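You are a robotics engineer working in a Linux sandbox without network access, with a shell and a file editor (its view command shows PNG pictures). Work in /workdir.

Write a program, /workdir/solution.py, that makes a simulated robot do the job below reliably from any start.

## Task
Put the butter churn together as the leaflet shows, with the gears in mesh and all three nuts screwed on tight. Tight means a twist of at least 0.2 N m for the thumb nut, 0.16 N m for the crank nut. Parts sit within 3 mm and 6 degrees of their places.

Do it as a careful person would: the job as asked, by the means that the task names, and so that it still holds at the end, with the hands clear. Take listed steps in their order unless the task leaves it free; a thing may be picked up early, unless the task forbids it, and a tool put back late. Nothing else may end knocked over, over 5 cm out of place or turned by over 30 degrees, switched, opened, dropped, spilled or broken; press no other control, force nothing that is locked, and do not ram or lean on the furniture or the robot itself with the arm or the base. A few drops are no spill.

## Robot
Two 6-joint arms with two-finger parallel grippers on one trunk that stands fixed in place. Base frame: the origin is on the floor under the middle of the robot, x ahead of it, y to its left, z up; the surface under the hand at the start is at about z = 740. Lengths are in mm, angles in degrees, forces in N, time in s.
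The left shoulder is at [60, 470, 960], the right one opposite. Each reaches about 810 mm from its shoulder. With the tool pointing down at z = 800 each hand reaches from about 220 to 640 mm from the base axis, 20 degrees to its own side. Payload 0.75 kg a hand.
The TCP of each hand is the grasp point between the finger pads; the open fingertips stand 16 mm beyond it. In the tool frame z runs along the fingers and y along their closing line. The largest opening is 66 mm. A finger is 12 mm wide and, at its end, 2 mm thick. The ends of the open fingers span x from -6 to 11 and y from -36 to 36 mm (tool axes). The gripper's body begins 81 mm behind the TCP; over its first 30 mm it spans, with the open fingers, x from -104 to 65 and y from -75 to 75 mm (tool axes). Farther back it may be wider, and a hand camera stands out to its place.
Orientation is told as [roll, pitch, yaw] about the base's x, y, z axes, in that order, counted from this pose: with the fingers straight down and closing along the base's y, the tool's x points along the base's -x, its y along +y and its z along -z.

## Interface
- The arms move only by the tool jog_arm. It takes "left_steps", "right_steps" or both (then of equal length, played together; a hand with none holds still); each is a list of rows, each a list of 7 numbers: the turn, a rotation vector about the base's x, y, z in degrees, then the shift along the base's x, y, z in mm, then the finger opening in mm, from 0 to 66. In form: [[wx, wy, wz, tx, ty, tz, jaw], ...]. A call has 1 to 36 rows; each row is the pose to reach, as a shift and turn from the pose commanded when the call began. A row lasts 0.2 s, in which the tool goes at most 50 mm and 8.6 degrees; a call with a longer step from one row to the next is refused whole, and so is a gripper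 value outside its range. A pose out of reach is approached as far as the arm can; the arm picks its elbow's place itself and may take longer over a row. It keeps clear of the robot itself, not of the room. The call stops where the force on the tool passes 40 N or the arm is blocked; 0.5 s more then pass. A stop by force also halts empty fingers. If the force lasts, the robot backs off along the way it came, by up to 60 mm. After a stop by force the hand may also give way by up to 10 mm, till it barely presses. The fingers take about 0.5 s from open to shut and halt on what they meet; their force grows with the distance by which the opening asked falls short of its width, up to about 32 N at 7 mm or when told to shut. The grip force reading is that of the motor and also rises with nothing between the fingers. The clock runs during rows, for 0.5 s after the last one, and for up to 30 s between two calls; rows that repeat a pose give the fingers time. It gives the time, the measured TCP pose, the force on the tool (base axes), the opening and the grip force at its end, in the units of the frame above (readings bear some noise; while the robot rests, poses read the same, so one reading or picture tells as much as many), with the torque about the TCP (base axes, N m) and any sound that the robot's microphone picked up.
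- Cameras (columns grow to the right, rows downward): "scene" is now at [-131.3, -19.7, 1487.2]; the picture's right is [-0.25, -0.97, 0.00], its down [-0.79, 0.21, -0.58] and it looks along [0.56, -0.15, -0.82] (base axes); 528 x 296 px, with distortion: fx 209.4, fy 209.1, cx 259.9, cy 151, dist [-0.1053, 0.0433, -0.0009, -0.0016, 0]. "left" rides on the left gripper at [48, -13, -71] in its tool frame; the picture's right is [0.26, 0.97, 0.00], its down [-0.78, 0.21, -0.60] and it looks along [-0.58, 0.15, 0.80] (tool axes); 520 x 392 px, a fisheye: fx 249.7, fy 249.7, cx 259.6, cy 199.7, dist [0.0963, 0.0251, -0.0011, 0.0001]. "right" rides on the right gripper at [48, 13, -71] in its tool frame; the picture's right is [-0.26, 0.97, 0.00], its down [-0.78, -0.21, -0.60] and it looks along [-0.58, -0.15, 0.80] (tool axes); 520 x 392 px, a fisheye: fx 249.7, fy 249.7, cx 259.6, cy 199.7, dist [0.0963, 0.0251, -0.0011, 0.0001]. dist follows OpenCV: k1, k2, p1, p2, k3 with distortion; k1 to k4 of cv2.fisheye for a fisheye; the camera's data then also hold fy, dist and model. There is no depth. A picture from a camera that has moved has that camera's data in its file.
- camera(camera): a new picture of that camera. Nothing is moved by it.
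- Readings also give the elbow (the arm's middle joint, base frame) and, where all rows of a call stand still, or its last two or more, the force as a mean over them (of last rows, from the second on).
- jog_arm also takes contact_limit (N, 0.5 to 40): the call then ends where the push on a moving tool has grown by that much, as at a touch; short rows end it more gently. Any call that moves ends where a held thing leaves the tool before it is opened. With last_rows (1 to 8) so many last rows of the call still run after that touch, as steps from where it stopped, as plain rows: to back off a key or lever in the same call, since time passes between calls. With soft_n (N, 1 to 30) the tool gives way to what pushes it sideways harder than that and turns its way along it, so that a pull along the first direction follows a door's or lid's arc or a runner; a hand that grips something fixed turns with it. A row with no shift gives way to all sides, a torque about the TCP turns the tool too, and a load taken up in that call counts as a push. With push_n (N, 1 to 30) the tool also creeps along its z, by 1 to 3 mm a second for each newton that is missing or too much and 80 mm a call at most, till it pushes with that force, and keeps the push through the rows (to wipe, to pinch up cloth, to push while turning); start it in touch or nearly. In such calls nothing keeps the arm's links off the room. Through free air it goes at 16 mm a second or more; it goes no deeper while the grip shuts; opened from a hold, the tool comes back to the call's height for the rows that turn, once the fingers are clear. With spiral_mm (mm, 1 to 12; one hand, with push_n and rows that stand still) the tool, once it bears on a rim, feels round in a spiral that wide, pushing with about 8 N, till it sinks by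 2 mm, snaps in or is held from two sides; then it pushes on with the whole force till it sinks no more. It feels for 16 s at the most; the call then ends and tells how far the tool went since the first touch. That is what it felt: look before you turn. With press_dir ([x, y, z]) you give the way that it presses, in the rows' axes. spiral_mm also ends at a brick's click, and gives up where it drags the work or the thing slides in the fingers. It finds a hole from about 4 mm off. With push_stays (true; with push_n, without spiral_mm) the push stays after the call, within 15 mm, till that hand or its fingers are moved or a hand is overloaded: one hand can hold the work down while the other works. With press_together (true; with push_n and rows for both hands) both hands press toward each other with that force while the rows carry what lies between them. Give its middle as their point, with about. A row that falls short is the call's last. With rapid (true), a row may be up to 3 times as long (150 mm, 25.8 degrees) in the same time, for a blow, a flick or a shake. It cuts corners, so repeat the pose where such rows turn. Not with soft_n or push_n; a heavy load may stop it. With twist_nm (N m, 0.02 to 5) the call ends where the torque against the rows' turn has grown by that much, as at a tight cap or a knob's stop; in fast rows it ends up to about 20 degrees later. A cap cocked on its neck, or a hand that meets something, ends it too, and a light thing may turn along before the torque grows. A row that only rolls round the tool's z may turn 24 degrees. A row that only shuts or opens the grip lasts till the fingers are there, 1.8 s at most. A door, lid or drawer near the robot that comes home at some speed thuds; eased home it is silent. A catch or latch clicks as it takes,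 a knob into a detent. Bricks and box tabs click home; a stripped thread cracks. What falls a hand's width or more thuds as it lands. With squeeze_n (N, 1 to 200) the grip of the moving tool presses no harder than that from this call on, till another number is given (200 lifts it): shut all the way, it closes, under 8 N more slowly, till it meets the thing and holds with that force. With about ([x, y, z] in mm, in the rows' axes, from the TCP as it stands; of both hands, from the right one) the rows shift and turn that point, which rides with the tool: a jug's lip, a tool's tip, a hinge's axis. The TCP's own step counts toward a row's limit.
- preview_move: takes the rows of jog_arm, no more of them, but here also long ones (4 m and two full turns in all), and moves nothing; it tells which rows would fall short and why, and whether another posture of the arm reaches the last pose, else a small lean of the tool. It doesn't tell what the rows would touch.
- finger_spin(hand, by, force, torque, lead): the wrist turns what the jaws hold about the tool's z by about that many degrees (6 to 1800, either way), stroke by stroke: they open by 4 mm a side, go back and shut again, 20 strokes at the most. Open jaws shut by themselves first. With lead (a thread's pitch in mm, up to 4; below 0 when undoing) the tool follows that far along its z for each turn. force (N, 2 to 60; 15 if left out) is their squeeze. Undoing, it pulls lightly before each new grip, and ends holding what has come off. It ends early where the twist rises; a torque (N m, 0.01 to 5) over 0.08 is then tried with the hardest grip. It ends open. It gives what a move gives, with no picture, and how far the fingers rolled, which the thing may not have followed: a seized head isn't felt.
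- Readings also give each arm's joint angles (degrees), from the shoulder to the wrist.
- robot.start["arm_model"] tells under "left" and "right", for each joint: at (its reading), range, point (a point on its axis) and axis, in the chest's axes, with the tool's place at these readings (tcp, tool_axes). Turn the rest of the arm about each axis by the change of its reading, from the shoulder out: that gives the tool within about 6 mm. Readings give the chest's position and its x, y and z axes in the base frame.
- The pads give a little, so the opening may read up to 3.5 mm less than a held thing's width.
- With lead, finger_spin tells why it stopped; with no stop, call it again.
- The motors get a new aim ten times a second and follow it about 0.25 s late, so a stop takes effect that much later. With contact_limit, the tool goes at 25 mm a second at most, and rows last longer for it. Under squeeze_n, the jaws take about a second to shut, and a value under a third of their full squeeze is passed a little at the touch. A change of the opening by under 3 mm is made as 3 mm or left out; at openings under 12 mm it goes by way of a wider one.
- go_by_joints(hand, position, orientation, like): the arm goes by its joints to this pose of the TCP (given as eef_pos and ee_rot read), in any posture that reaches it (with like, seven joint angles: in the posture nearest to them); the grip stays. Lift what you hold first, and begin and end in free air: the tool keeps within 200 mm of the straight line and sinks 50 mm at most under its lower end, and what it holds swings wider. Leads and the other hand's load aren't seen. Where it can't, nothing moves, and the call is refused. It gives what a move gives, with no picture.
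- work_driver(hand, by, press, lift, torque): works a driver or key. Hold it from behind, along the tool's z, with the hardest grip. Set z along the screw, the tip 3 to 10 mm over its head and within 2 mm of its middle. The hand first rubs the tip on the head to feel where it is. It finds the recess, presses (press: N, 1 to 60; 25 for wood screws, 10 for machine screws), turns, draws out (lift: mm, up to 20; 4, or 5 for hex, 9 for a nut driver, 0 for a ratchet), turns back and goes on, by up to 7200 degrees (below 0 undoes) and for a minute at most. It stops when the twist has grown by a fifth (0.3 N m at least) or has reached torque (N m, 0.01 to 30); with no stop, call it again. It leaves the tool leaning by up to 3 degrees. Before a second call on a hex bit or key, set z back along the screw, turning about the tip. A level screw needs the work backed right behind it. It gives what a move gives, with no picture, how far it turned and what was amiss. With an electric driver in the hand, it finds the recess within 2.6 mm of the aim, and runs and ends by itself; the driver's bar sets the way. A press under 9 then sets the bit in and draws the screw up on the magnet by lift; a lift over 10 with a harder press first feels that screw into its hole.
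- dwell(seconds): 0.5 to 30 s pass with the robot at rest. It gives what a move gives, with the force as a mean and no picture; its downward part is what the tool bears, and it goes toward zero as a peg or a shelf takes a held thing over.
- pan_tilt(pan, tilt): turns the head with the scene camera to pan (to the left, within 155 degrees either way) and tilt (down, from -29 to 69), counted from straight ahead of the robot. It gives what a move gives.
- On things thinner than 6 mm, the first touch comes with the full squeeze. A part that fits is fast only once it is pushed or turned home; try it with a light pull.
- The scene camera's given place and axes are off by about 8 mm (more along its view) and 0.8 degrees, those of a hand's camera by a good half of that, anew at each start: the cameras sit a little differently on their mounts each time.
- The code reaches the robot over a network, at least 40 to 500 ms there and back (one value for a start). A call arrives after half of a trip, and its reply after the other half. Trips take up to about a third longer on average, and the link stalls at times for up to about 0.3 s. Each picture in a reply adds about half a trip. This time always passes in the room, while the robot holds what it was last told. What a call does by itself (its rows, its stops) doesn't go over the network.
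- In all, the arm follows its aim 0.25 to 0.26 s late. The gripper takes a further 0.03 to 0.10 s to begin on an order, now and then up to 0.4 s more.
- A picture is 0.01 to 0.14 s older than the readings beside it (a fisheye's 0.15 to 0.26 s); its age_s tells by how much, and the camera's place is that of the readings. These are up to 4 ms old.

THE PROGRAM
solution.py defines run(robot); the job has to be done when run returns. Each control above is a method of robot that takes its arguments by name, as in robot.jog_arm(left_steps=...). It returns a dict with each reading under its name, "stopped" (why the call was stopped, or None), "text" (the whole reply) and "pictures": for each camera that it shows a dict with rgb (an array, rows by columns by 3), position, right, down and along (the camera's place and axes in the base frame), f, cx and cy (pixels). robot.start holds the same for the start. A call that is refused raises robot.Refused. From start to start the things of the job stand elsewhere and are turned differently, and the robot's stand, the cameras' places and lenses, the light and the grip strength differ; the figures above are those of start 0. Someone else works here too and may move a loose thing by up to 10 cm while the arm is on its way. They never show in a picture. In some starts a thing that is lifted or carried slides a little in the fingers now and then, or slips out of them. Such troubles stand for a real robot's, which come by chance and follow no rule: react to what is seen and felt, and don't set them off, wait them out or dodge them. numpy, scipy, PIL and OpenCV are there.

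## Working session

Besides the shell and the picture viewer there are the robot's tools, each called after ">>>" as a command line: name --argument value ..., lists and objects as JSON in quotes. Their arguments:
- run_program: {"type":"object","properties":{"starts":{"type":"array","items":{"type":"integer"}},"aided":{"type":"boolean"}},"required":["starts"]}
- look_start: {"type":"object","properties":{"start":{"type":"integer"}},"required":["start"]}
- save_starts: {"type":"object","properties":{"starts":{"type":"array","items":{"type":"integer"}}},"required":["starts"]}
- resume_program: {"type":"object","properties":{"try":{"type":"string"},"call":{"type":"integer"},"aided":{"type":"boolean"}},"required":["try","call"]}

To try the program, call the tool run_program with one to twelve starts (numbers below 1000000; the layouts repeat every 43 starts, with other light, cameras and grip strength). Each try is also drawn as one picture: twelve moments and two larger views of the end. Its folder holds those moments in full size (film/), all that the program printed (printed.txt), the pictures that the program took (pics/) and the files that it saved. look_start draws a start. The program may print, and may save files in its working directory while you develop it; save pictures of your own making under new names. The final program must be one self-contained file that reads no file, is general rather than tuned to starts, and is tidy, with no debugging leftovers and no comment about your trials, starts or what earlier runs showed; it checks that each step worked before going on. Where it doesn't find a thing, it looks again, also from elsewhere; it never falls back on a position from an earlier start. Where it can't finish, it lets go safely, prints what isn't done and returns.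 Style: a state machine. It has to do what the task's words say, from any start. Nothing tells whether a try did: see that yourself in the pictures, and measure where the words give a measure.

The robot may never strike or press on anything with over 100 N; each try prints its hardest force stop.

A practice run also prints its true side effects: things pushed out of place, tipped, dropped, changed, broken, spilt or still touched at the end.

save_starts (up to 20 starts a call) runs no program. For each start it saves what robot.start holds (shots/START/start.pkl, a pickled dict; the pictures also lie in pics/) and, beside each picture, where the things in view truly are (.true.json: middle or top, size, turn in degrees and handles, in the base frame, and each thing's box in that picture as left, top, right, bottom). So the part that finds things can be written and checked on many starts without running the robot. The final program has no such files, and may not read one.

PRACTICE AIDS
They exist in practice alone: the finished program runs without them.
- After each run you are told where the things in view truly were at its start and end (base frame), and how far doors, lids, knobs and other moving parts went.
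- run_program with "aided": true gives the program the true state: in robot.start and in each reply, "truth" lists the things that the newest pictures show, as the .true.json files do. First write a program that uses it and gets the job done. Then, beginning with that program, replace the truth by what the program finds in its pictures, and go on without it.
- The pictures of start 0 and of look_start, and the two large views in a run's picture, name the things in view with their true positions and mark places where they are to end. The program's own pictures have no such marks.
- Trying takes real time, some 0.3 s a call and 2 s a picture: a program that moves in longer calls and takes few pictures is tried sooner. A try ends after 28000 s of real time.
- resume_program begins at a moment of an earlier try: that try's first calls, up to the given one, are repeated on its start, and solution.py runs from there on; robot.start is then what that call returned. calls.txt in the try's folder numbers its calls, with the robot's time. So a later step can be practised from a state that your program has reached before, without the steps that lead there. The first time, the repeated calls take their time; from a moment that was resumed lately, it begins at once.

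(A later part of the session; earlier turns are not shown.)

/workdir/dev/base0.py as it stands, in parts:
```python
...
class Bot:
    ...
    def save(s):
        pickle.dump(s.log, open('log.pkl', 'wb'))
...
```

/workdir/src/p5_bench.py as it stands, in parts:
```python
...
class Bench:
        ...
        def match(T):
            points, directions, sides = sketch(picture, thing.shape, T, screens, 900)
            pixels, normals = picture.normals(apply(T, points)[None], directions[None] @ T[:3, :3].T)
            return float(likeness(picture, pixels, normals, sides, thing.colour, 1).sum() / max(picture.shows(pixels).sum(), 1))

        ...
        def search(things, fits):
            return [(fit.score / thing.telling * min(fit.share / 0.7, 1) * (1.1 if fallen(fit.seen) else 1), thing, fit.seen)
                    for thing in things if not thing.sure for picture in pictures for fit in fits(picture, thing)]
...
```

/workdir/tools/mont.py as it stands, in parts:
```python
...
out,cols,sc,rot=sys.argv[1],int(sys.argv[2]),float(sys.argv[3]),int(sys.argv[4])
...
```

```bash
cd /workdir; cat src/p3_sight.py
```

```text
# ---------------------------------------------------------------- pictures

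class Picture:
    """One camera picture with its lens."""

    def __init__(self, data):
        self.rgb = np.ascontiguousarray(data['rgb'])
        self.image = cv2.GaussianBlur(self.rgb.astype(np.float32), (0, 0), 0.6)
        self.focal = np.array([data['f'], data.get('fy', data['f'])], float)
        self.centre = np.array([data['cx'], data['cy']], float)
        self.dist = np.asarray(data['dist'], float)
        self.fisheye = data['model'] == 'fisheye'
        axes = np.array([data['right'], data['down'], data['along']], float).T
        self.told = pose(data['position'], Rotation.from_matrix(axes).as_matrix())
        self.size = np.array(self.rgb.shape[1::-1])
        self.free = np.ones(self.rgb.shape[:2], np.uint8)
        self.maps = {}

    def project(self, points):
        """Pixels of points given in the camera's axes."""
        x, y, z = np.moveaxis(np.asarray(points, float), -1, 0)
        k = self.dist
        if self.fisheye:
            r = np.hypot(x, y) + 1e-12
            t = np.minimum(np.arctan2(r, z), 1.6)
            t2 = t * t
            scale = t * (1 + t2 * (k[0] + t2 * (k[1] + t2 * (k[2] + t2 * k[3])))) / r
            flat = np.stack([x * scale, y * scale], -1)
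        else:
            x, y = x / np.maximum(z, 1e-3), y / np.maximum(z, 1e-3)
            r2 = x * x + y * y
            scale = 1 + r2 * (k[0] + r2 * (k[1] + r2 * k[4]))
            flat = np.stack([x * scale + 2 * k[2] * x * y + k[3] * (r2 + 2 * x * x),
                             y * scale + k[2] * (r2 + 2 * y * y) + 2 * k[3] * x * y], -1)
        return flat * self.focal + self.centre

    def rays(self, pixels):
        flat = ((np.asarray(pixels, float) - self.centre) / self.focal).reshape(-1, 1, 2)
        undo = cv2.fisheye.undistortPoints if self.fisheye else cv2.undistortPoints
        flat = undo(flat, np.eye(3), self.dist).reshape(-1, 2)
        return unit(np.c_[flat, np.ones(len(flat))])

    def shows(self, pixels, border=3):
        inside = ((pixels > border) & (pixels < self.size - 1 - border)).all(-1)
        spots = np.clip(np.round(pixels).astype(int), 0, self.size - 1)
        return inside & (self.free[spots[..., 1], spots[..., 0]] > 0)

    def sample(self, pixels, image=None):
        grid = pixels.astype(np.float32).reshape(len(pixels), -1, 2)
        values = cv2.remap(self.image if image is None else image, grid[..., 0], grid[..., 1],
                           cv2.INTER_LINEAR, borderMode=cv2.BORDER_REPLICATE)
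        return values.reshape(pixels.shape[:-1] + values.shape[2:])

    def normals(self, points, directions):
        pixels = self.project(points)
        along = self.project(points + 0.05 * directions) - pixels
        along /= np.linalg.norm(along, axis=-1, keepdims=True) + 1e-12
        return pixels, np.stack([-along[..., 1], along[..., 0]], -1)

    def edge_table(self, pixels, normals, reach, lines):
        """For each half pixel across each point: the offset and strength of the likeliest edge near there."""
        offsets = np.arange(-reach - 1.0, reach + 1.01, 0.5, dtype=np.float32)
        along = np.c_[normals[:, 1], -normals[:, 0]]
        line = pixels[:, None] + offsets[None, :, None] * normals[:, None]
        before, middle, after = (self.sample(line + k * along[:, None]) for k in (-0.8, 0, 0.8))
        profile = (before + middle + after) / 3
        slope = np.linalg.norm(profile[:, 2:] - profile[:, :-2], axis=-1)
        if lines.any():
            grey = profile[lines].mean(-1)
            slope[lines] = 3 * (cv2.GaussianBlur(grey, (15, 1), 4) - cv2.GaussianBlur(grey, (5, 1), 1))[:, 1:-1]
        askew = np.linalg.norm(after - before, axis=-1)[:, 2:-2] / 1.6
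        left, top, right = slope[:, :-2], slope[:, 1:-1], slope[:, 2:]
        offsets = offsets[2:-2]
        strength = ((top >= left) & (top > right) & (top > 2.5)) * top ** 3 / (top ** 2 + 2 * askew ** 2 + 1e-6)
        exact = offsets + 0.25 * np.clip((left - right) / np.minimum(left - 2 * top + right, -1e-6), -1, 1)
        nearness = 1 / (1 + (offsets[:, None] - offsets) ** 2)
        best = ((strength / (strength + 8))[:, None, :] * nearness).argmax(2)
        return np.take_along_axis(exact, best, 1), np.take_along_axis(strength, best, 1)

    def grain(self, blur):
        """Map of the edges' directions, as the cosine and sine of twice their normal's angle."""
        if blur not in self.maps:
            smooth = cv2.GaussianBlur(self.image, (0, 0), 0.7)
            gx, gy = cv2.Sobel(smooth, -1, 1, 0) / 8, cv2.Sobel(smooth, -1, 0, 1) / 8
            xx, xy, yy = (gx * gx).sum(2), (gx * gy).sum(2), (gy * gy).sum(2)
            field = np.dstack([xx - yy, 2 * xy]) * (self.free / (xx + yy + 16))[..., None]
            self.maps[blur] = cv2.GaussianBlur(field, (0, 0), blur)
        return self.maps[blur]

    def tint(self, colour, blur):
        """Map from 0 to 1 of how well each pixel has the colour."""
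        if (colour, blur) not in self.maps:
            match = np.clip(colour(*np.moveaxis(self.image, -1, 0)), 0, 1)
            self.maps[colour, blur] = cv2.GaussianBlur(match, (0, 0), blur)
        return self.maps[colour, blur]

    def mask(self, shape, T):
        """Marks what a near shape covers."""
        covered = np.zeros_like(self.free)
        for solid in shape.solids:
            corners = np.vstack([solid.low, solid.high])
            points = np.vstack([a + np.linspace(0, 1, 7)[:, None] * (corners - a)[:, None] for a in corners])
            pixels = np.clip(self.project(apply(T, points.reshape(-1, 3))), -2000, 2000)
            cv2.fillConvexPoly(covered, cv2.convexHull(np.round(pixels).astype(np.int32)), 1)
        self.free = 1 - cv2.dilate(covered, np.ones((5, 5), np.uint8))
        self.maps = {}


# ---------------------------------------------------------------- fitting shapes to pictures
# Poses are in the camera's axes here; a doubt is the covariance of a step in the shape's own axes.

PROBE = 0.01
PROBES = [nudge(step) for step in PROBE * np.eye(6)]


def outline(picture, shape, T, screens=(), whole=False):
    """The shape's edge points that should show, with their directions and tags."""
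    eye = inv(T)[:3, 3]
    points, directions, tags = shape.edges(eye)
    keep = np.ones(len(points), bool) if whole else picture.shows(picture.project(apply(T, points)))
    keep[keep] = ~shape.hides(points[keep], eye)
    for other, U in screens:
        keep[keep] = ~other.hides(apply(inv(U) @ T, points[keep]), inv(U)[:3, 3])
    return points[keep], directions[keep], tags[keep]


def contour_sides(shape, T, points, directions):
    """For each edge point: 1 or -1 where the shape fills only that side of it, else 0."""
    eye = inv(T)[:3, 3]
    across = unit(np.cross(points - eye, directions))
    filled = [shape.hides(eye + 4 * (points + side * across - eye), eye, 0) for side in (0.7, -0.7)]
    return filled[0].astype(int) - filled[1]


def sketch(picture, shape, T, screens, count):
    """A sample of the shape's edge points, with their directions and the sides on which its colour lies."""
    points, directions, tags = outline(picture, shape, T, screens, whole=True)
    chosen = np.random.default_rng(0).permutation(len(points))[:count]
    points, directions = points[chosen], directions[chosen]
    return points, directions, contour_sides(shape, T, points, directions) * shape.painted(tags[chosen])


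def likeness(picture, pixels, normals, sides, colour, blur, edges=1.0):
    """For each point: how well the picture shows an edge there, with the colour on its filled side."""
    field = picture.sample(pixels, picture.grain(blur))
    nx, ny = normals[..., 0], normals[..., 1]
    match = edges * (field[..., 0] * (nx * nx - ny * ny) + field[..., 1] * 2 * nx * ny) * np.sqrt(blur)
    if colour:
        tint, gap = picture.tint(colour, blur), (1 + blur) * normals
        ahead, behind = picture.sample(pixels + gap, tint), picture.sample(pixels - gap, tint)
        match = match + 1.5 * sides * (ahead - behind) + 0.15 * (sides == 0) * (ahead + behind)
    return match * picture.shows(pixels)


def hunt(picture, shape, colour, T, doubt, screens=(), tries=150, edges=1.0):
    """The pose within the doubt at which the shape's edges and colour match best."""
    random = np.random.default_rng(0)
    values, axes = np.linalg.eigh(doubt)
    scale = axes * np.sqrt(values)
    middle, width, merit = np.zeros(6), np.eye(6), 0.0
    for round_ in range(12):
        if round_ % 4 == 0:
            points, directions, sides = sketch(picture, shape, T @ nudge(scale @ middle), screens, 160)
            if len(points) < 8:
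                return T, 0.0
        draws = middle + random.standard_normal((tries, 6)) @ width.T
        draws[0] = middle
        steps = draws @ scale.T
        turns = T[:3, :3] @ Rotation.from_rotvec(steps[:, 3:], degrees=True).as_matrix()
        placed = points @ turns.transpose(0, 2, 1) + apply(T, steps[:, :3])[:, None]
        pixels, normals = picture.normals(placed, directions @ turns.transpose(0, 2, 1))
        scatter = np.sqrt(np.mean(((pixels - pixels[0]) * normals).sum(-1) ** 2))
        blur = min((1, 2, 4, 8), key=lambda b: abs(np.log(b * 3 / (scatter + 0.1))))
        merits = likeness(picture, pixels, normals, sides, colour, blur, edges).mean(1) - 0.003 * (draws ** 2).sum(1)
        elite = draws[np.argsort(-merits)[:max(10, tries // 12)]]
        width = np.linalg.cholesky(0.45 * width @ width.T + 0.55 * np.cov(elite.T))
        middle, merit = elite.mean(0), float(merits.max())
    return T @ nudge(scale @ middle), merit


def sweep(picture, shape, colour, spots, lies, count=5):
    """The likeliest poses of a shape in the base frame, among these poses moved onto these spots."""
    view, spots = inv(picture.camera), np.c_[spots, np.zeros(len(spots))]
    best, cells = np.full((len(spots), 2), -1.0), np.unique(spots // 120, axis=0, return_inverse=True)[1].ravel()
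    for cell, (index, lie) in itertools.product(np.unique(cells), enumerate(lies)):
        members = np.flatnonzero(cells == cell)
        if colour and shape.radius < 100:
            hearts = picture.project(apply(view, apply(lie, shape.heart) + spots[members]))
            members = members[picture.sample(hearts[None], picture.tint(colour, 4))[0] > 0.1]
        if not len(members):
            continue
        middle = spots[members].mean(0)
        T = view @ shifted(lie, middle)
        points, directions, sides = sketch(picture, shape, T, (), 90)
        placed = apply(T, points)
        normals = picture.normals(placed, directions @ T[:3, :3].T)[1]
        pixels = picture.project(placed + ((spots[members] - middle) @ view[:3, :3].T)[:, None])
        merits = likeness(picture, pixels, normals, sides, colour, 2).mean(1)
        better = merits > best[members, 0]
        best[members[better]] = np.c_[merits, np.full(len(merits), index)][better]
    found = []
    while len(found) < count and len(best) and best[:, 0].max() > 0.25:
        k = best[:, 0].argmax()
        found.append((best[k, 0], shifted(lies[int(best[k, 1])], spots[k])))
        best[np.linalg.norm(spots - spots[k], axis=1) < 10 + shape.radius / 3, 0] = -1
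    return found


class Fit:
    """A shape drawn onto a picture's edges, from a start that is near the truth."""

    def __init__(self, picture, shape, start, expected, doubt, screens=(), contour=False):
        self.picture, self.expected, self.belief = picture, expected, np.linalg.inv(doubt)
        self.pose, self.support, self.count, self.merit, self.weights = start, 0.0, 0, 0.0, np.zeros((6, 6))
        self.random = np.random.default_rng(0)
        for limit, stages in ((300, ((12, 3.0), (8, 1.5))), (900, ((4, 0), (4, 0)))):
            self.points, self.directions, self.tags = outline(picture, shape, self.pose, screens)
            if contour and len(self.points):
                self.keep(contour_sides(shape, self.pose, self.points, self.directions) != 0)
            if len(self.points) < 12:
                return
            self.keep(self.random.permutation(len(self.points))[:limit])
            for reach, scatter in stages:
                self.draw(reach, scatter)
        self.count = len(self.points)
        self.matched = (self.strength > 5) & (np.abs(self.offsets) < 0.9)
        self.support = float(self.matched.mean())

    def keep(self, chosen):
        self.points, self.directions, self.tags = self.points[chosen], self.directions[chosen], self.tags[chosen]

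    def draw(self, reach, scatter):
        """Lets many poses, scattered by so many pixels, sink onto the edges, and takes the best."""
        T, count = self.pose, len(self.points)
        self.pixels, normals = self.picture.normals(apply(T, self.points), self.directions @ T[:3, :3].T)
        moved = self.picture.project(np.array([apply(T @ step, self.points) for step in PROBES]))
        slopes = ((moved - self.pixels) * normals).sum(-1) / PROBE
        squares = (slopes[:, None] * slopes).reshape(36, count).T
        places, strengths = self.picture.edge_table(self.pixels, normals, reach, self.tags == 'line')
        astray, share = step_of(inv(T) @ self.expected), min(1, 80 / count)
        soft = np.linalg.cholesky(np.linalg.inv(6 * slopes @ slopes.T / count + self.belief * scatter ** 2 + 1e-9 * np.eye(6)))
        steps = np.zeros((1, 6))
        for width in (scatter, scatter / 2) if scatter else (0,):
            if width:
                steps = np.vstack([steps, np.resize(steps, (60, 6)) + width * self.random.standard_normal((60, 6)) @ soft.T])
            for kernel in np.geomspace(max(width * 0.7, 1), 0.8, 9):
                shifts = steps @ slopes
                cells = np.arange(count), np.clip(np.round(2 * (shifts + reach)).astype(int), 0, places.shape[1] - 1)
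                offsets, strength = places[cells] - shifts, strengths[cells]
                clear = share * strength / (strength + 8)
                merits = (clear * np.exp(-offsets ** 2)).sum(1) - 0.15 * ((astray - steps) @ self.belief * (astray - steps)).sum(1)
                weight = 4 * clear / (1 + (offsets / kernel) ** 2) ** 2
                weights = (weight @ squares).reshape(-1, 6, 6)
                pull = (weight * offsets) @ slopes.T + (astray - steps) @ self.belief
                steps = steps + 1.5 * np.linalg.solve(weights + self.belief, pull[..., None])[..., 0]
            order = np.argsort(-merits)
            steps = steps[order[:5]]
        self.pose, self.merit, self.weights = T @ nudge(steps[0]), float(merits[order[0]]), weights[order[0]]
        self.offsets, self.strength = offsets[order[0]], strength[order[0]]
```

```bash
cd /workdir/runs; for d in 031_start{13,14,15,16,17} 034_start{2,7,13,16,19,46,47,48,55,52,54}; do echo -n "$d: "; sed -n '/put_on lid/,/inspect lid/p' $d/out.txt | grep -E 'see frame|seat' | head -4 | awk '{if($1=="seat") printf "%s %s %s |", $2,$4,$NF; else printf " %s", $4}'; echo; done; cd ../dev; rm -f ../pics/m.png; python3 show.py 034_start54 2 520 186 168
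```

```text
031_start13: (2.3,-1.4,106.0 -41.4 13.9] | 0.72/622/1.75(2.4,-1.3,106.0 -21.4 35.3] | 0.59/228/1.54
031_start14: (0.5,0.8,106.0 -39.9 15.2] | 0.76/267/1.81 0.76/262/1.80 0.73/229/1.76
031_start15: (-0.2,-1.6,106.0 -40.3 19.9] | 0.59/229/1.57 0.65/231/1.63 0.68/234/1.62
031_start16: (2.4,-1.0,106.0 -31.4 17.2] | 0.78/135/1.86 0.74/141/1.80 0.71/152/1.77
031_start17: (-0.9,-1.6,106.0 -45.4 10.3] | 0.74/257/1.76 0.74/259/1.77 0.76/261/1.85
034_start2: (-1.8,0.4,106.0 -40.7 15.6] | 0.55/170/1.50 0.56/174/1.49 0.66/198/1.76
034_start7: (0.3,-0.2,106.0 -48.1 15.2] | 0.79/224/1.81 0.83/223/1.86 0.70/224/1.78
034_start13: (1.4,-1.5,106.0 -41.8 15.7] | 0.69/226/1.70 0.70/213/1.78 0.68/187/1.79
034_start16: (1.0,-2.3,106.0 9.1 19.2] | 0.77/30/2.30 0.79/29/2.32 0.84/31/2.26
034_start19: (1.5,-1.6,106.0 -39.8 14.2] | 0.80/214/1.86 0.84/160/1.95 0.84/175/1.95
034_start46: (0.9,-0.8,106.0 -15.2 10.8] | 0.85/39/2.18 0.83/41/2.12 0.78/54/1.88
034_start47: (1.5,-2.1,106.0 -30.1 15.5] | 0.73/284/1.72 0.73/283/1.69 0.76/281/1.72
034_start48: (-0.2,-1.1,106.0 -37.5 ] | 0.73/282/1.83 0.76/273/1.83 0.74/279/1.83
034_start55: (0.2,-0.3,106.0 -12.1 24.3] | 0.78/183/1.84 0.75/179/1.88 0.71/178/1.75
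034_start52: (2.8,-0.9,106.0 -11.2 11.5] | 0.00/0/0.00 0.00/0/0.00 0.00/0/0.00
034_start54: (1.2,1.0,106.0 -72.3 22.7] | 0.00/0/0.00 0.24/25/0.00 0.00/0/0.00Traceback (most recent call last):
  File "/workdir/dev/show.py", line 15, in <module>
    run,cols,size=sys.argv[1],int(sys.argv[2]),int(sys.argv[3]); L=load_log(run); S={s['n']:s for s in L['shots']}; ims=[]
                                                                   ~~~~~~~~^^^^^
  File "/workdir/dev/show.py", line 13, in load_log
    def load_log(run): return pickle.load(open(f'/workdir/runs/{run}/log.pkl','rb'))
                                          ~~~~^^^^^^^^^^^^^^^^^^^^^^^^^^^^^^^^^^^^^
FileNotFoundError: [Errno 2] No such file or directory: '/workdir/runs/034_start54/log.pkl'
```

View /workdir/pics/m.png

```text
The path /workdir/pics/m.png does not exist. Please provide a valid path.
```

```bash
cd /workdir; ls runs/034_start54/pics | grep -E '^(18[3-9]|16[6-9])' ; ls runs/034_start52/pics | grep -E '^(21[0-2])'; cat tools/mont.py | head -20; python3 - <<'E'
from PIL import Image
import glob
fs=['runs/034_start54/pics/186_left.png','runs/034_start52/pics/211_left.png']
import re
for s in (16,48):
    t=open(f'runs/034_start{s}/out.txt').read()
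    t=t[t.index('put_on lid'):]
    n=re.search(r'(\d+) see frame',t).group(1); fs.append(f'runs/034_start{s}/pics/{int(n):03d}_left.png')
M=Image.new('RGB',(1040,784))
for i,f in enumerate(fs): M.paste(Image.open(f),(i%2*520,i//2*392))
M.save('pics/m.png')
E
```

```text
166_left.json
166_left.png
168_left.json
168_left.png
183_left.json
183_left.png
188_left.json
188_left.png
import sys
from PIL import Image
# usage: mont.py out cols scale rot files...
out,cols,sc,rot=sys.argv[1],int(sys.argv[2]),float(sys.argv[3]),int(sys.argv[4])
ims=[Image.open(f).convert('RGB').rotate(rot,expand=True) for f in sys.argv[5:]]
ims=[i.resize((int(i.width*sc),int(i.height*sc)),Image.LANCZOS) for i in ims]
w=max(i.width for i in ims);h=max(i.height for i in ims)
W=Image.new('RGB',(w*cols,h*((len(ims)+cols-1)//cols)))
for k,i in enumerate(ims): W.paste(i,(w*(k%cols),h*(k//cols)))
W.save(out)Traceback (most recent call last):
  File "<stdin>", line 10, in <module>
    fp = builtins.open(filename, "rb")
FileNotFoundError: [Errno 2] No such file or directory: 'runs/034_start54/pics/186_left.png'
```

View /workdir/pics/m.png

```text
The path /workdir/pics/m.png does not exist. Please provide a valid path.
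```

```bash
cd /workdir; ls runs/034_start54/pics | grep png | tr '\n' ' ' | cut -c1-1500; echo; sed -n 1,14p dev/show.py; cat runs/034_start16/calls.txt | sed -n 180,192p | cut -c1-100
```

```text
000_left.png 000_right.png 000_scene.png 007_scene.png 011_left.png 014_left.png 016_left.png 019_left.png 024_right.png 027_right.png 029_right.png 032_right.png 036_scene.png 040_left.png 042_left.png 045_left.png 050_right.png 052_right.png 055_right.png 059_left.png 062_left.png 069_right.png 071_right.png 097_scene.png 100_left.png 103_left.png 105_left.png 108_left.png 112_right.png 115_right.png 117_right.png 119_right.png 123_scene.png 126_left.png 128_left.png 130_left.png 145_left.png 148_left.png 150_left.png 154_left.png 159_left.png 161_left.png 164_left.png 166_left.png 168_left.png 177_left.png 181_left.png 183_left.png 188_left.png 190_left.png 195_left.png 197_left.png 200_left.png 202_left.png 204_left.png 213_left.png 217_left.png 218_left.png 226_left.png 234_scene.png 237_left.png 239_left.png 241_left.png 244_left.png 248_right.png 250_right.png 252_right.png 255_right.png 258_scene.png 261_left.png 263_left.png 265_left.png 267_left.png 276_left.png 280_left.png 281_left.png 289_left.png 298_scene.png 301_left.png 303_left.png 305_left.png 307_left.png 312_right.png 314_right.png 316_right.png 318_right.png 322_scene.png 325_left.png 327_left.png 329_left.png 331_left.png 342_left.png 347_left.png 348_left.png 355_left.png 364_scene.png 367_left.png 369_left.png 371_left.png 373_left.png 378_right.png 380_right.png 382_right.png 384_right.png 387_scene.png 390_left.png 392_left.png 394_left.png 396_left.png 

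# usage: show.py run cols size [zoom] calls...
from lib import *
import glob
_files={}
def load_pic(run,n,side=None):
    if run not in _files:
        calls=[e['n'] for e in load_log(run)['log'] if e['name']=='camera']
        fs=sorted(glob.glob(f'/workdir/runs/{run}/pics/*.json'),key=lambda f:int(os.path.basename(f).split('_')[0]))
        fs=[f[:-5] for f in fs if not f.endswith('.true.json')]
        _files[run]=dict(zip(calls,fs[-len(calls):]))
    f=_files[run][n]
    d=json.load(open(f+'.json')); d['rgb']=np.array(Image.open(f+'.png').convert('RGB')); return Picture(d)
def load_log(run): return pickle.load(open(f'/workdir/runs/{run}/log.pkl','rb'))
if __name__=='__main__':
180 378.4 s jog_arm
181 378.7 s camera
182 381.3 s jog_arm
183 381.6 s camera
184 383.8 s jog_arm
185 384.1 s camera
186 386.4 s jog_arm
187 387.6 s jog_arm
188 388.9 s jog_arm
189 390.1 s jog_arm
190 391.3 s jog_arm
191 392.9 s jog_arm
192 394.3 s jog_arm
```

```bash
cd /workdir; rm -f pics/m.png; python3 tools/mont.py pics/m.png 2 1 0 runs/034_start54/pics/{204,213,217,218}_left.png
```

```text
(no output)
```

View /workdir/pics/m.png

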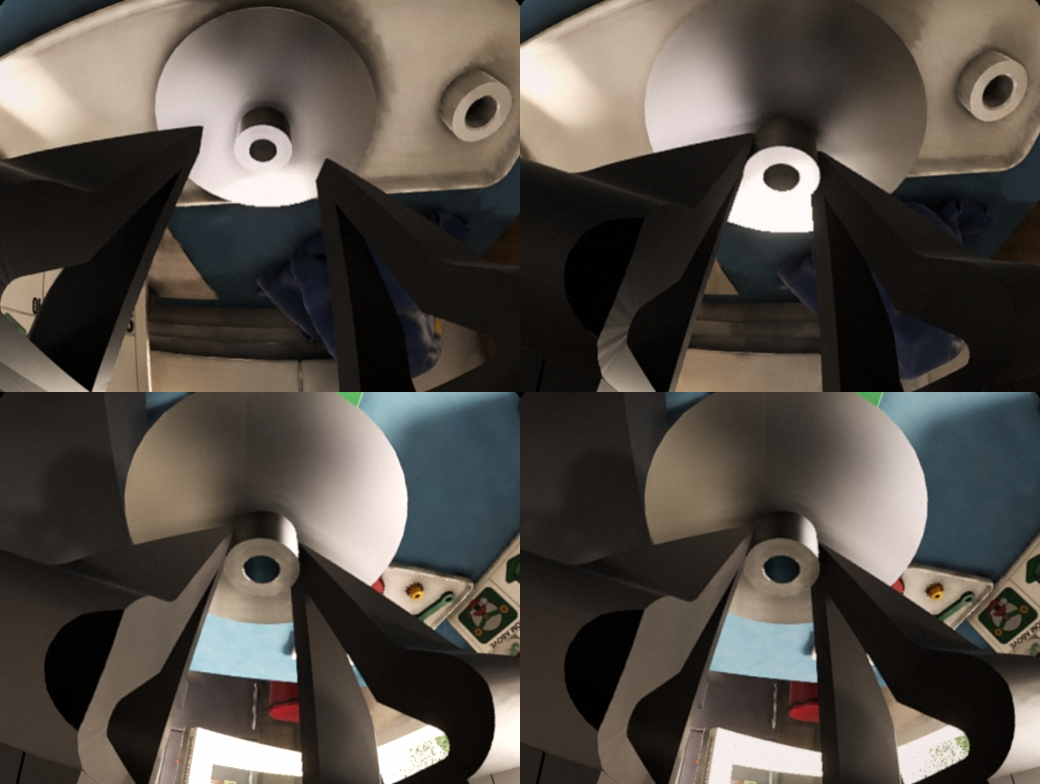

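```bash
cd /workdir/runs; python3 - <<'E'
import re,glob,collections,numpy as np
C=collections.defaultdict(list)
for f in glob.glob('03[14]_start*/out.txt'):
    st=None
    for l in open(f):
        m=re.match(r'== \d+ (\w+) (.*?) ?t=',l)
        if m: st=m.groups(); continue
        m=re.match(r'\s+\d+ see (frame|bridge|large gear) ([\d.]+)/(\d+)/',l)
        if m and st[0] in('put_on','inspect'): C[st,m.group(1)].append((float(m.group(2)),int(m.group(3))))
for k,v in sorted(C.items()):
    v=np.array(v); print(k,len(v),'support',np.round(np.percentile(v[:,0],[0,5,50]),2),'count',np.percentile(v[:,1],[0,5,25,50]).astype(int))
E
sed -n '/== 1.. pick lid/,/== 26. /p' 034_start51/out.txt | cut -c1-170 | grep -v 'peck' | head -70
```

```text
(('inspect', 'bridge'), 'bridge') 21 support [0.72 0.74 0.8 ] count [327 333 360 402]
(('inspect', 'bridge'), 'frame') 21 support [0.69 0.7  0.78] count [255 260 273 289]
(('inspect', 'crank'), 'large gear') 14 support [0.56 0.59 0.68] count [521 528 547 571]
(('inspect', 'crank nut'), 'large gear') 15 support [0.57 0.58 0.72] count [404 418 435 460]
(('inspect', 'first thumb nut'), 'bridge') 21 support [0.66 0.66 0.8 ] count [275 280 290 304]
(('inspect', 'jar'), 'frame') 24 support [0.66 0.67 0.72] count [501 508 531 572]
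(('inspect', 'large gear'), 'bridge') 15 support [0.75 0.76 0.83] count [233 233 252 261]
(('inspect', 'large gear'), 'large gear') 15 support [0.58 0.64 0.71] count [808 810 813 816]
(('inspect', 'lid'), 'frame') 24 support [0.65 0.67 0.78] count [241 260 348 367]
(('inspect', 'paddle'), 'frame') 24 support [0.6  0.61 0.7 ] count [414 419 461 489]
(('inspect', 'second thumb nut'), 'bridge') 16 support [0.7  0.71 0.8 ] count [158 179 340 363]
(('inspect', 'small gear'), 'bridge') 15 support [0.61 0.62 0.77] count [330 331 351 379]
(('put_on', 'bridge'), 'frame') 83 support [0.67 0.69 0.79] count [215 228 275 305]
(('put_on', 'crank'), 'large gear') 46 support [0.49 0.59 0.7 ] count [292 325 400 443]
(('put_on', 'crank nut'), 'large gear') 67 support [0.62 0.63 0.7 ] count [276 290 348 411]
(('put_on', 'first thumb nut'), 'bridge') 125 support [0.63 0.67 0.78] count [146 172 241 265]
(('put_on', 'jar'), 'frame') 77 support [0.47 0.57 0.64] count [223 255 287 350]
(('put_on', 'large gear'), 'bridge') 61 support [0.66 0.71 0.81] count [45 47 64 87]
(('put_on', 'lid'), 'frame') 164 support [0.   0.   0.66] count [  0   0  99 169]
(('put_on', 'paddle'), 'frame') 89 support [0.47 0.52 0.66] count [ 37  89 173 257]
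(('put_on', 'second thumb nut'), 'bridge') 119 support [0.43 0.66 0.77] count [ 27  64 131 190]
(('put_on', 'small gear'), 'bridge') 47 support [0.62 0.64 0.77] count [248 278 334 356]
== 166 pick lid t=328.0 real=1064
  grasp left lid at [581. 289. 746.] cost 0.0 lean 10 tip 12.8 open 44 world 10 j [-1. 48. -1.] room 20.7 stretch 518
  168 see lid 0.80/255/1.48 by [ 0.4 -0.2  1.2 -0.1 -0.4  0.1] err [-7.7  4.7  1.2]
  170 see lid 0.72/231/1.38 by [ 0.  -0.  -0.6 -0.2 -0.2  0. ] err [-7.7  4.6  0.6]
  178 settle 7  [ 0.5 -0.   0.8  0.   0.3  0.4]
  180 clasp lid 22.3 (22.6) force 30.2
  181 !! stopped in row 6 (left hand): the held thing left the tool; the commanded pose is now the measured one ['stopped in row 6 (left hand): the held thing left the to
pick: the lid slipped out of the left hand
== 181 recover lid t=346.9 real=1074
  185 slide  gap  F [-0.  0. -4.] []
  186 slide  gap  F [-1. -2. -3.] []
== 186 aim lid t=354.6 real=1077
  189 see frame 0.62/615/1.52 by [-0.5 -0.3 -0.  -0.2  0.3  0.5] err [-2.6 -0.  -0. ] 0.3
  189 see paddle 0.75/702/1.84 by [ 1.1  0.5  0.1  0.  -0.1 -0.6] err [-1.9  0.6  0.1] -0.1
== 189 find lid t=359.7 real=1081
  191 see lid 0.80/261/1.41 by [-2.4  0.4  7.8 -0.2 -0.4  0.2] err [-7.2  4.3  1.8]
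191 discover lid -
== 191 pick lid t=364.7 real=1088
  grasp left lid at [579. 289. 746.] cost 0.0 lean 10 tip 12.8 open 44 world 10 j [-1. 48. -1.] room 20.7 stretch 516
  193 see lid 0.77/250/1.46 by [-0.2  0.4 -0.2 -0.2 -0.4  0. ] err [-7.4  4.6 -0.2]
  195 see lid 0.69/226/1.35 by [ 0.5 -0.3  0.8 -0.2 -0.5  0. ] err [-6.9  4.3  0.6]
  201 clasp lid 22.3 (22.6) force 30.6
  203 see lid* 0.70/183/1.33 by [ 0.2 -0.3 -0.2 -0.  -0.  -0. ] err [-7.9  5.4  0.8]
  203 see lid* 0.71/183/1.34 by [ 0.2 -0.3 -0.2 -0.  -0.  -0. ] err [-7.9  5.4  0.8]
  203 see lid* 0.70/183/1.33 by [ 0.2 -0.3  6.8 -0.  -0.  -0. ] err [-7.9  5.4  0.8]
== 203 put_on lid t=380.5 real=1101
  seat (-0.1,-0.4,106.0 yaw -83.4 tilt 0.0) held [ -6.5  -0.4 -29.8   1.3  10.2  19.5]
  204 !! stopped in row 12 (left hand): the held thing left the tool; the commanded pose is now the measured one ['heard: thud', 'stopped in row 12 (left hand): the held 
put_on: the lid slipped out of the left hand
== 204 recover lid t=385.1 real=1104
  208 slide  gap  F [ 3. -3. -2.] []
  209 slide  gap  F [ 0.  0. -5.] []
== 209 aim lid t=392.7 real=1106
  212 see frame 0.66/618/1.57 by [ 0.1 -0.   0.1 -0.2  0.2 -0.1] err [-2.5 -0.1  0.1] 0.3
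  212 see paddle 0.73/732/1.84 by [ 0.1  0.3  0.6  0.1 -0.1  0.1] err [-2.1  0.9  0.7] 0.0
== 212 find lid t=396.2 real=1110
  214 see lid 0.83/277/1.51 by [22.2 24.5  4.6 -0.  -0.3  0.2] err [-6.9  2.7  4.6]
== 214 pick lid t=399.5 real=1112
  grasp left lid at [453. 144. 740.] cost 0.0 lean 10 tip 12.8 open 44 world 10 j [-1. 41. -1.] room 23.4 stretch 478
  216 see lid 0.80/264/1.55 by [ 0.6  0.5  1.9 -0.1 -0.5 -0. ] err [-6.3  3.2  1.9]
  218 see lid 0.72/241/1.48 by [ 0.2 -0.2 -0.4 -0.1 -0.4 -0. ] err [-6.1  3.   1.5]
  223 clasp lid 23.2 (22.6) force 29.9
  225 see lid* 0.72/187/1.45 by [-0.  -0.3 -0.9 -0.2 -0.2  0. ] err [-5.7  3.5  1.1]
  225 see lid* 0.72/187/1.45 by [-0.  -0.3 -0.9 -0.2 -0.2 -0. ] err [-5.7  3.5  1.1]
  225 see lid* 0.72/187/1.45 by [-0.  -0.3  6.1 -0.2 -0.2  0. ] err [-5.7  3.5  1.1]
== 225 put_on lid t=412.8 real=1123
  seat (-0.3,-0.2,106.0 yaw -63.3 tilt 0.0) held [ -7.1  -0.3 -30.6   3.4   9.7  39.7]
  227 see lid* 0.81/189/1.52 by [-0.1  0.  -0.1  0.1  0.4  0.1] err [-1.4  2.1  1.4]
  227 see frame 0.49/129/1.13 by [-2.4 -8.8  1.1 -0.9  0.3  2.1] err [-5.6 -8.7  1.1] 2.3
  230 see lid* 0.79/187/1.51 by [-0.1  0.  -0.1  0.1  0.4  0. ] err [-2.3  2.4  3.2]
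  230 see frame 0.40/104/0.00 BAD by [ 1.7 -2.5 -1.2 -0.  -0.  -1.8] err [ -4.  -11.2  -1.2] 0.6
  230 see frame 0.28/229/0.00 BAD by [ -8.5 -11.9   2.3  -0.1  -0.1 -10.1] err [-14.6 -20.2   2.3] -7.8
  233 see lid* 0.81/187/1.54 by [-0.1  0.  -0.1  0.1  0.4  0. ] err [-2.7  1.9  2.5]
  233 see frame 0.55/145/1.30 by [ 2.5 -4.   2.1 -0.   0.6 -2.6] err [ -3.3 -12.8   2.1] -0.3
  234 dip [  3.5  -5.8 -12. ] gap [ -1.2   2.5 -53.4   2.5   0.8  -2.8] F [-3.  6.  4.] []
  235 see lid* 0.79/189/1.52 by [-0.1  0.  -0.1  0.1  0.4  0.1] err [-2.1  1.6  4.5] tilt 2
  235 see frame 0.26/80/0.00 BAD by [-0.5 -4.1  2.2  0.2 -0.1 -1.2] err [ -4.2 -16.8   2.2] -1.4
  235 see frame 0.22/222/0.00 BAD by [ 18.9 -27.3  -0.1   0.6  -0.5  -5.8] err [ 13.  -41.7  -0.1] -6.1
  239 see lid* 0.82/188/1.55 by [-0.2  0.2 -0.1  0.4  0.7  0. ] err [-1.5  1.3  3.4]
  239 see frame 0.38/106/0.00 BAD by [ 1.8 -0.6 -2.7  1.1  0.2  0.1] err [ -1.6 -13.5  -2.7] -0.1
  239 see frame 0.25/199/0.00 BAD by [  2.2 -13.8  -2.    0.3  -0.4   0.9] err [ -2.3 -26.7  -2. ] 0.7
  243 see lid* 0.79/188/1.51 by [-0.6  0.4  0.   1.2  1.6  0.1] err [-1.7  1.6  3.3]
  243 see frame 0.32/78/0.00 BAD by [ 0.4 -2.1  1.5  0.1 -0.6  0.1] err [ -3.1 -14.9   1.5] -0.2
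  243 see frame 0.19/204/0.00 BAD by [ -4.8 -14.4  -0.4  -0.   -0.1  -5.8] err [ -9.4 -26.7  -0.4] -6.1
  247 see lid* 0.83/189/1.55 by [-0.7  0.5 -0.   1.5  2.1 -0. ] err [-1.4  2.6  3. ]
  247 see frame 0.38/109/0.00 BAD by [-0.3 -3.2  1.8  0.   0.2 -0.8] err [ -3.9 -15.9   1.8] -1.1
  247 see frame 0.28/213/0.00 BAD by [ -4.8 -13.2   0.4   0.4  -0.1  -5. ] err [ -9.3 -25.4   0.4] -5.3
  251 see lid* 0.77/189/1.47 by [-0.8  0.6  0.   1.7  2.4 -0. ] err [-2.1  2.5  2.8]
  251 see frame 0.29/101/0.00 BAD by [ 0.7 -1.6 -2.8  0.7  0.1 -1.4] err [ -2.7 -14.4  -2.8] -1.7
  251 see frame 0.25/186/0.00 BAD by [ -3.9 -10.6  -1.    0.7  -0.4  -4.4] err [ -8.1 -22.9  -1. ] -4.7
```

```bash
cd /workdir/dev; rm -f ../pics/m.png; python3 show.py 034_start51 2 520 227 233; sed -n 14,60p show.py
```

```text
if __name__=='__main__':
    run,cols,size=sys.argv[1],int(sys.argv[2]),int(sys.argv[3]); L=load_log(run); S={s['n']:s for s in L['shots']}; ims=[]
    args=sys.argv[4:]
    if len(args)==1 and '-' in args[0]:
        a,b=args[0].split('-'); z=''.join(c for c in b if c.isalpha()); b=b.rstrip('zrZ'); args=[f'{n}{z}' for n in S if int(a)<=n<=int(b)]
    for a in args:
        n=int(a.rstrip('zrZ')); s=S[n]; p=load_pic(run,n,s['side']); F=[f for _,_,f in s['fits'] if 'pixels' in f]
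        items=[]
        if 'r' not in a:
            for f in F:
                good=(f['strength']>5)&(np.abs(f['offsets'])<.9); items+=[(f['pixels'][good],'magenta'),(f['pixels'][~good],'yellow')]
        if 'z' in a.lower():
            if F and 'z' in a: uv=F[0]['pixels']; m=(uv.min(0)+uv.max(0))/2; h=np.ptp(uv,axis=0).max()/2+15
            else: m=p.project(apply(inv(s['mount']),(0,0,20))); h=100
            im=draw(p,items,int(np.ceil(size/2/h)),(*(m-h),*(m+h))).resize((size,size),Image.LANCZOS)
        else: im=draw(p,items,2).resize((size,size*392//520),Image.LANCZOS)
        ImageDraw.Draw(im).text((3,3),str(n),fill='red'); ims.append(im)
    grid(ims,cols)
```

View /workdir/pics/m.png

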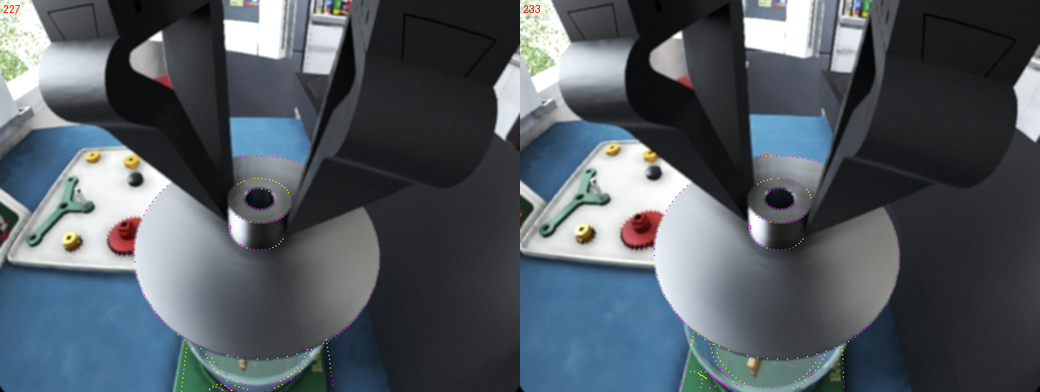

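```bash
cd /workdir/runs; sed -n '/== 3.. aim second/,/== 3[6-9]. find/p' 034_start46/out.txt | cut -c1-170 | head -30; echo; sed -n '/== 3.. pick second/,/== 50. resume/p' 034_start47/out.txt | cut -c1-170 | grep -v 'see frame' | head -80
```

```text
== 344 aim second thumb nut t=673.3 real=1337
  346 see frame 0.48/117/1.39 by [ 0.1  0.1  0.2  0.6 -0.   1. ] err [ 2.7 -1.4  0.2] 0.3
  346 see bridge 0.72/220/2.09 by [ 0.3  0.9  0.4 -0.1 -0.3 -1.3] err [ 1.9 -1.5  0.6] -0.1
  346 see stud end 0.82/49/1.98 by [-0.4 -0.9  0.   0.  -0.  -0. ]
== 346 find second thumb nut t=678.4 real=1340
  348 see second thumb nut 0.65/184/2.37 by [-0.7  0.3 -0.1 -0.  -0.1 -0. ] err [ 0.8 -1.4 -0.1]
  348 see crank 0.68/390/1.38 by [-0.8 -2.3  0.5 -0.1 -0.  -0.7] err [-0.3  0.5 -5.5] 0.2
  348 see crank nut 0.78/224/2.44 by [-0.6  0.9  4.5  0.2 -0.1 -1.3] err [ 0.5 -2.1 -1.5]
== 348 pick second thumb nut t=683.1 real=1343
  grasp right second thumb nut at [ 511. -311.  740.] cost 0.0 lean 0 tip 4.5 open 44 world 0 j [-1. 52.  2.] room 10.4 stretch 478
  350 see second thumb nut 0.64/181/2.30 by [-0.1 -0.3 -0.3 -0.  -0.2 -0.9] err [ 0.6 -1.7 -0.3]
  352 see second thumb nut 0.73/177/2.28 by [ 0.   0.1  0.3 -0.  -0.1 -0. ] err [ 0.7 -1.6 -0. ]
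  360 settle 7  [-0.9 -0.7 -1.4  0.1 -0.4 -0.1]
  366 clasp second thumb nut 32.5 (26.5) force 32.7
pick: the fingers closed to 32 mm, not on the second thumb nut
== 366 recover second thumb nut t=717.1 real=1375
  367 slide  gap  F [-1.  0. -4.] []
  371 slide  gap  F [-0. -0. -5.] []
== 371 aim second thumb nut t=725.9 real=1382
  374 see frame 0.46/125/1.36 by [-1.3  0.1  0.2  0.6 -0.1 -0.2] err [ 2.3 -1.4  0.2] 0.2
  374 see bridge 0.70/223/2.07 by [ 1.3  0.5 -1.5 -0.1  0.1  0.3] err [ 2.5 -0.9 -1.2] 0.0
  374 see stud end 0.76/49/2.10 by [ 0.3 -0.1  0.  -0.   0.  -0. ]
== 374 find second thumb nut t=731.0 real=1384
== 392 aim second thumb nut t=770.5 real=1419
  397 see frame 0.44/128/1.33 by [ 0.6  0.6  0.3  0.7 -0.   0.6] err [ 2.7 -1.1  0.3] 0.7
  397 see bridge 0.62/225/1.96 by [-0.6  0.2 -1.1 -0.2  0.  -0.3] err [ 2.4 -0.6 -0.7] 0.2
  397 see stud end 0.88/49/2.10 by [-0.3 -0.2  0.1  0.  -0.  -0. ]
== 397 find second thumb nut t=778.1 real=1423

== 371 pick second thumb nut t=777.2 real=1363
  grasp right second thumb nut at [ 626. -310.  746.] cost 7.1 lean 6 tip 10.0 open 36.5 world 6 j [ 0. 66. 17.] room 3.5 stretch 567
  373 see second thumb nut 0.88/181/2.57 by [ 0.1  0.4 -1.3 -0.   0.   1.9] err [ 6.7  2.5 -1.3]
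  375 see second thumb nut 0.93/177/2.54 by [ 0.1  0.9  0.5 -0.1  0.2  0. ] err [ 6.8  3.4 -0.8]
  380 settle 4  [ 0.   0.3  0.1  0.6 -0.3  0.1]
  382 clasp second thumb nut 26.4 (26.5) force 32.7
  384 see second thumb nut* 0.87/123/2.18 by [ 0.1 -1.8  0.1 -0.6  0.2  0. ] err [ 6.3  3.2 -1.1]
  384 see second thumb nut* 0.87/122/2.17 by [ 0.  -1.8  0.1 -0.6  0.2  0. ] err [ 6.2  3.2 -1.1]
== 384 put_on second thumb nut t=798.2 real=1375
  seat None held [ -1.4  -1.6 -26.4   0.    5.9  -0.7]
== 384 set_aside second thumb nut t=798.2 real=1375
  spot (360.0,-220.0,740.0 yaw 30.0 tilt 0.0) tool lean 6 joints [ 39.  26. 116.  -0.  34.  12.] 5s
  387 see second thumb nut* 0.98/122/1.96 by [ 0.2 -0.1 -0.2 -0.1 -1.   0. ] err [ 7.   2.7 -0.3]
  387 see second thumb nut* 0.98/124/1.95 by [ 0.3 -0.1 -0.2 -0.  -1.1  0. ] err [ 7.   2.7 -0.3]
  389 dip [ 0.  0. -8.] gap  F [-2. -2.  4.] []
  390 dip [ 0  0 -3] gap  F [-3. -2. 11.] []
== 393 aim second thumb nut t=823.0 real=1396
  396 see bridge 0.69/195/2.42 by [ 1.9  1.2 -1.8  0.2 -0.1  0.3] err [ 4.6  0.1 -0.5] 1.4
  396 see stud end 0.88/49/2.23 by [-0.1  0.1 -0.1 -0.   0.   0. ]
== 396 find second thumb nut t=828.5 real=1400
  398 see second thumb nut 0.83/184/2.49 by [-2.8 -1.9  0.9 -0.1 -0.1  0. ] err [5.7 0.7 0.9]
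  398 see large gear 0.23/821/0.00 BAD by [-9.7 20.   0.7  0.1  0.  10.1] err [-3.  22.1  0.7] -0.6
  398 see crank 0.60/391/1.17 by [-2.7  7.2 -1.8 -0.  -0.  -0.8] err [ 7.5  3.1 -1.8] 1.1
  398 see crank nut 0.78/226/1.79 by [ 4.6  3.4 -3.4  0.  -0.   0.6] err [ 9.4  3.7 -3.4]
398 discover large gear [ 462 -124  746] err [5.9 3.8 0. ] 1.2 | crank - | crank nut -
== 398 pick second thumb nut t=832.9 real=1412
  grasp right second thumb nut at [ 362. -219.  740.] cost 0.0 lean 0 tip 4.5 open 44 world 0 j [ 2. 41.  1.] room 6.9 stretch 392
  400 see second thumb nut 0.84/182/2.39 by [ 1.2  1.  -0.3 -0.1 -0.1  0. ] err [ 6.2  2.1 -0.3]
  402 see second thumb nut 0.83/179/2.06 by [ 1.   0.3 -0.1  0.  -0.3 -0. ] err [ 6.9  2.9 -0.4]
  407 clasp second thumb nut 26.4 (26.5) force 32.6
  409 see second thumb nut* 0.82/125/1.81 by [ 0.5 -1.9 -0.5 -0.7  0.2 -0. ] err [ 7.2  2.9 -0.9]
  409 see second thumb nut* 0.80/125/1.79 by [ 0.5 -1.9 -0.5 -0.7  0.2 -0. ] err [ 7.2  2.9 -0.9]
  409 see second thumb nut* 0.81/125/1.81 by [ 0.5 -1.9  6.5 -0.8  0.2 -0.1] err [ 7.2  2.9 -1. ]
== 409 put_on second thumb nut t=854.8 real=1422
  seat (22.8,65.9,140.7 yaw 170.1 tilt 0.0) held [  0.3  -1.9 -22.   -0.6   0.1  -8.9]
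  413 see second thumb nut* 0.73/127/1.98 by [ 0.1  0.  -0.9 -0.   1.5  0. ] err [0.6 2.6 0.9]
  413 see bridge 0.76/270/2.07 by [-3.3  0.9  1.   0.1 -0.4 -0.3] err [1.5 1.4 1. ] 1.1
  417 see second thumb nut* 0.79/129/2.08 by [ 0.1  0.1 -0.7  0.4  1.4  0. ] err [-0.4  2.6  1.4]
  417 see bridge 0.79/333/2.09 by [-0.5  0.1  1.   0.2 -0.2 -0.1] err [0.9 1.6 1. ] 1.0
  419 see second thumb nut* 0.79/126/2.08 by [-0.1  0.  -0.7  0.3  1.7  0. ] err [0.5 3.4 0.9]
  419 see bridge 0.76/271/2.11 by [ 0.6  0.5  1.6 -0.1 -0.5  0.3] err [1.6 2.  1.6] 1.3
  420 dip [  0.7  -0.3 -11. ] gap [ 0.7  0.  -6.5 -0.3  0.   0. ] F [-6. -9.  4.] []
  421 see second thumb nut* 0.83/129/2.13 by [-0.3  0.  -0.6  0.6  2.6  0. ] err [0.8 3.  1.1]
  421 see bridge 0.73/240/2.09 by [-0.2 -0.2  1.4  0.1 -0.7 -0. ] err [1.3 1.9 1.4] 1.3
  422 roll 268 j5 158 twist -0.132 dz -1.78 open 26.2 
  423 see second thumb nut* 0.82/130/2.00 by [0.1 0.1 0.1 1.2 1.7 0. ] err [-0.6  0.2  1. ]
  423 see bridge 0.79/243/2.05 by [-0.9 -2.5  1.2  0.2 -0.2  0.1] err [ 0.2 -0.6  1.2] 1.4
== 423 screw second thumb nut t=887.6 real=2336
  429 clasp second thumb nut 26.9 (26.5) force 32.7
  430 roll 303 j5 146 twist -0.102 dz -0.66 open 26.9 
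  438 clasp second thumb nut 26.9 (26.5) force 33.3
  439 roll 303 j5 146 twist -0.096 dz -1.25 open 26.6 
  445 clasp second thumb nut 26.4 (26.5) force 32.4
  446 roll 304 j5 146 twist -0.096 dz -0.52 open 26.4 
  452 clasp second thumb nut 26.4 (26.5) force 33.4
  453 roll 305 j5 146 twist -0.066 dz -0.90 open 25.9 
  465 settle 8 UNSETTLED [-4.7 -2.5 -0.8 -1.3  0.7  0.6]
  466 clasp second thumb nut 0.0 (26.5) force 24.4
screw: the fingers closed to 0 mm, not on the second thumb nut
== 466 recover second thumb nut t=990.9 real=2403
  467 slide  gap  F [-2.  1. -5.] []
  471 slide  gap  F [ -6. -13.  -4.] []
== 471 resume second thumb nut t=1001.5 real=2412
  474 see bridge 0.47/135/0.00 BAD by [-1.8  0.  -0.1 -0.2 -0.4  4.7] err [19.3 -4.2 -0.1] 1.1
  474 see bridge 0.49/153/0.00 BAD by [-15.5   8.3  -3.1   0.1   0.1   4.7] err [ 6.7  5.7 -3.1] 1.0
resume: the churn is not where it was
== 474 recover second thumb nut t=1010.1 real=2417
  475 slide  gap  F [-2. -1. -5.] []
  476 slide  gap  F [ -7. -11.  -4.] []
== 476 locate second thumb nut t=1016.0 real=2419
  errors [array([-1.36, -0.72,  0.72,  2.41,  0.13, -0.89,  0.06, -0.02]), array([ 1.22,  0.18, -0.16, -1.98, -2.15, -1.1 , -0.16, -0.21])] marks [[525.4, 44.0, 0.7], [29
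== 504 resume second thumb nut t=1116.9 real=2507
```

```bash
cd /workdir/runs; sed -n '/== 6.. aim crank /,/== 64. /p' 034_start47/out.txt | cut -c1-170 | head -30; cd ../dev;  rm -f ../pics/m.png; python3 show.py 034_start47 3 420 626-628
```

```text
== 624 aim crank t=1373.0 real=2696
  626 see frame 0.74/225/1.91 by [-2.  -0.7  0.6  0.1  0.4  0. ] err [3.8 1.3 0.6] 0.7
  626 see large gear 0.67/816/1.57 by [ 0.9  0.2  1.5 -0.  -0.2  0.3] err [3.  0.7 2. ] 0.8
== 626 find crank t=1376.6 real=2699
  628 see crank 0.52/365/1.11 by [-0.3 -1.  -2.7  0.1  0.1  0.4] err [ 5.4  2.5 -2.7] 1.0
  628 see crank nut 0.73/226/1.98 by [ 0.   0.4 -4.  -0.1  0.1 -0. ] err [ 6.3  3.  -4. ]
628 discover crank - | crank nut -
== 628 pick crank t=1382.7 real=2707
  grasp right crank at [ 438. -254.  746.] cost 2.8 lean 0 tip 0.7 open 46 world 0 j [  2.  48. -30.] room 3.1 stretch 439
  630 see crank 0.42/364/0.00 BAD by [-1.  -3.5 -1.1  0.  -0.2  4.1] err [ 1.9  3.4 -1.1] 5.1
pick: the crank is not where it was
== 630 recover crank t=1393.5 real=2712
  631 slide  gap  F [-2.  1. -5.] []
  632 slide  gap  F [ 3.  1. -4.] []
== 632 aim crank t=1398.8 real=2713
  636 see frame 0.79/206/1.97 by [-0.9  0.1  0.9  0.2  0.3  0.1] err [3.6 1.6 0.9] 0.8
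  636 see large gear 0.67/821/1.58 by [ 0.2  0.1  1.5  0.1 -0.2 -0.1] err [2.7 0.7 2.3] 0.8
== 636 find crank t=1406.1 real=2718
  638 see crank 0.52/364/1.10 by [-0.1 -0.4 -2.6  0.1  0.1  0. ] err [ 4.9  2.6 -2.6] 1.0
  638 see crank nut 0.77/225/1.99 by [ 0.3  0.4 -5.  -0.   0.2  0.1] err [ 6.6  3.4 -5. ]
638 discover crank - | crank nut -
== 638 pick crank t=1412.5 real=2725
  grasp right crank at [ 438. -253.  746.] cost 2.8 lean 0 tip 0.7 open 46 world 0 j [  2.  48. -30.] room 3.1 stretch 438
  640 see crank 0.42/354/0.00 BAD by [-1.2 -3.3 -1.   0.1 -0.2  4.2] err [ 1.7  3.8 -1. ] 5.3
pick: the crank is not where it was
== 640 recover crank t=1421.5 real=2729
== 642 aim crank t=1426.9 real=2730
  646 see frame 0.83/215/2.10 by [-0.9 -0.5  0.5  0.1  0.5  0. ] err [3.2 1.5 0.5] 0.8
  646 see large gear 0.64/820/1.55 by [ 0.1  0.   1.5  0.1 -0.2  0.2] err [2.8 0.8 2.1] 1.0
== 646 find crank t=1434.2 real=2735
```

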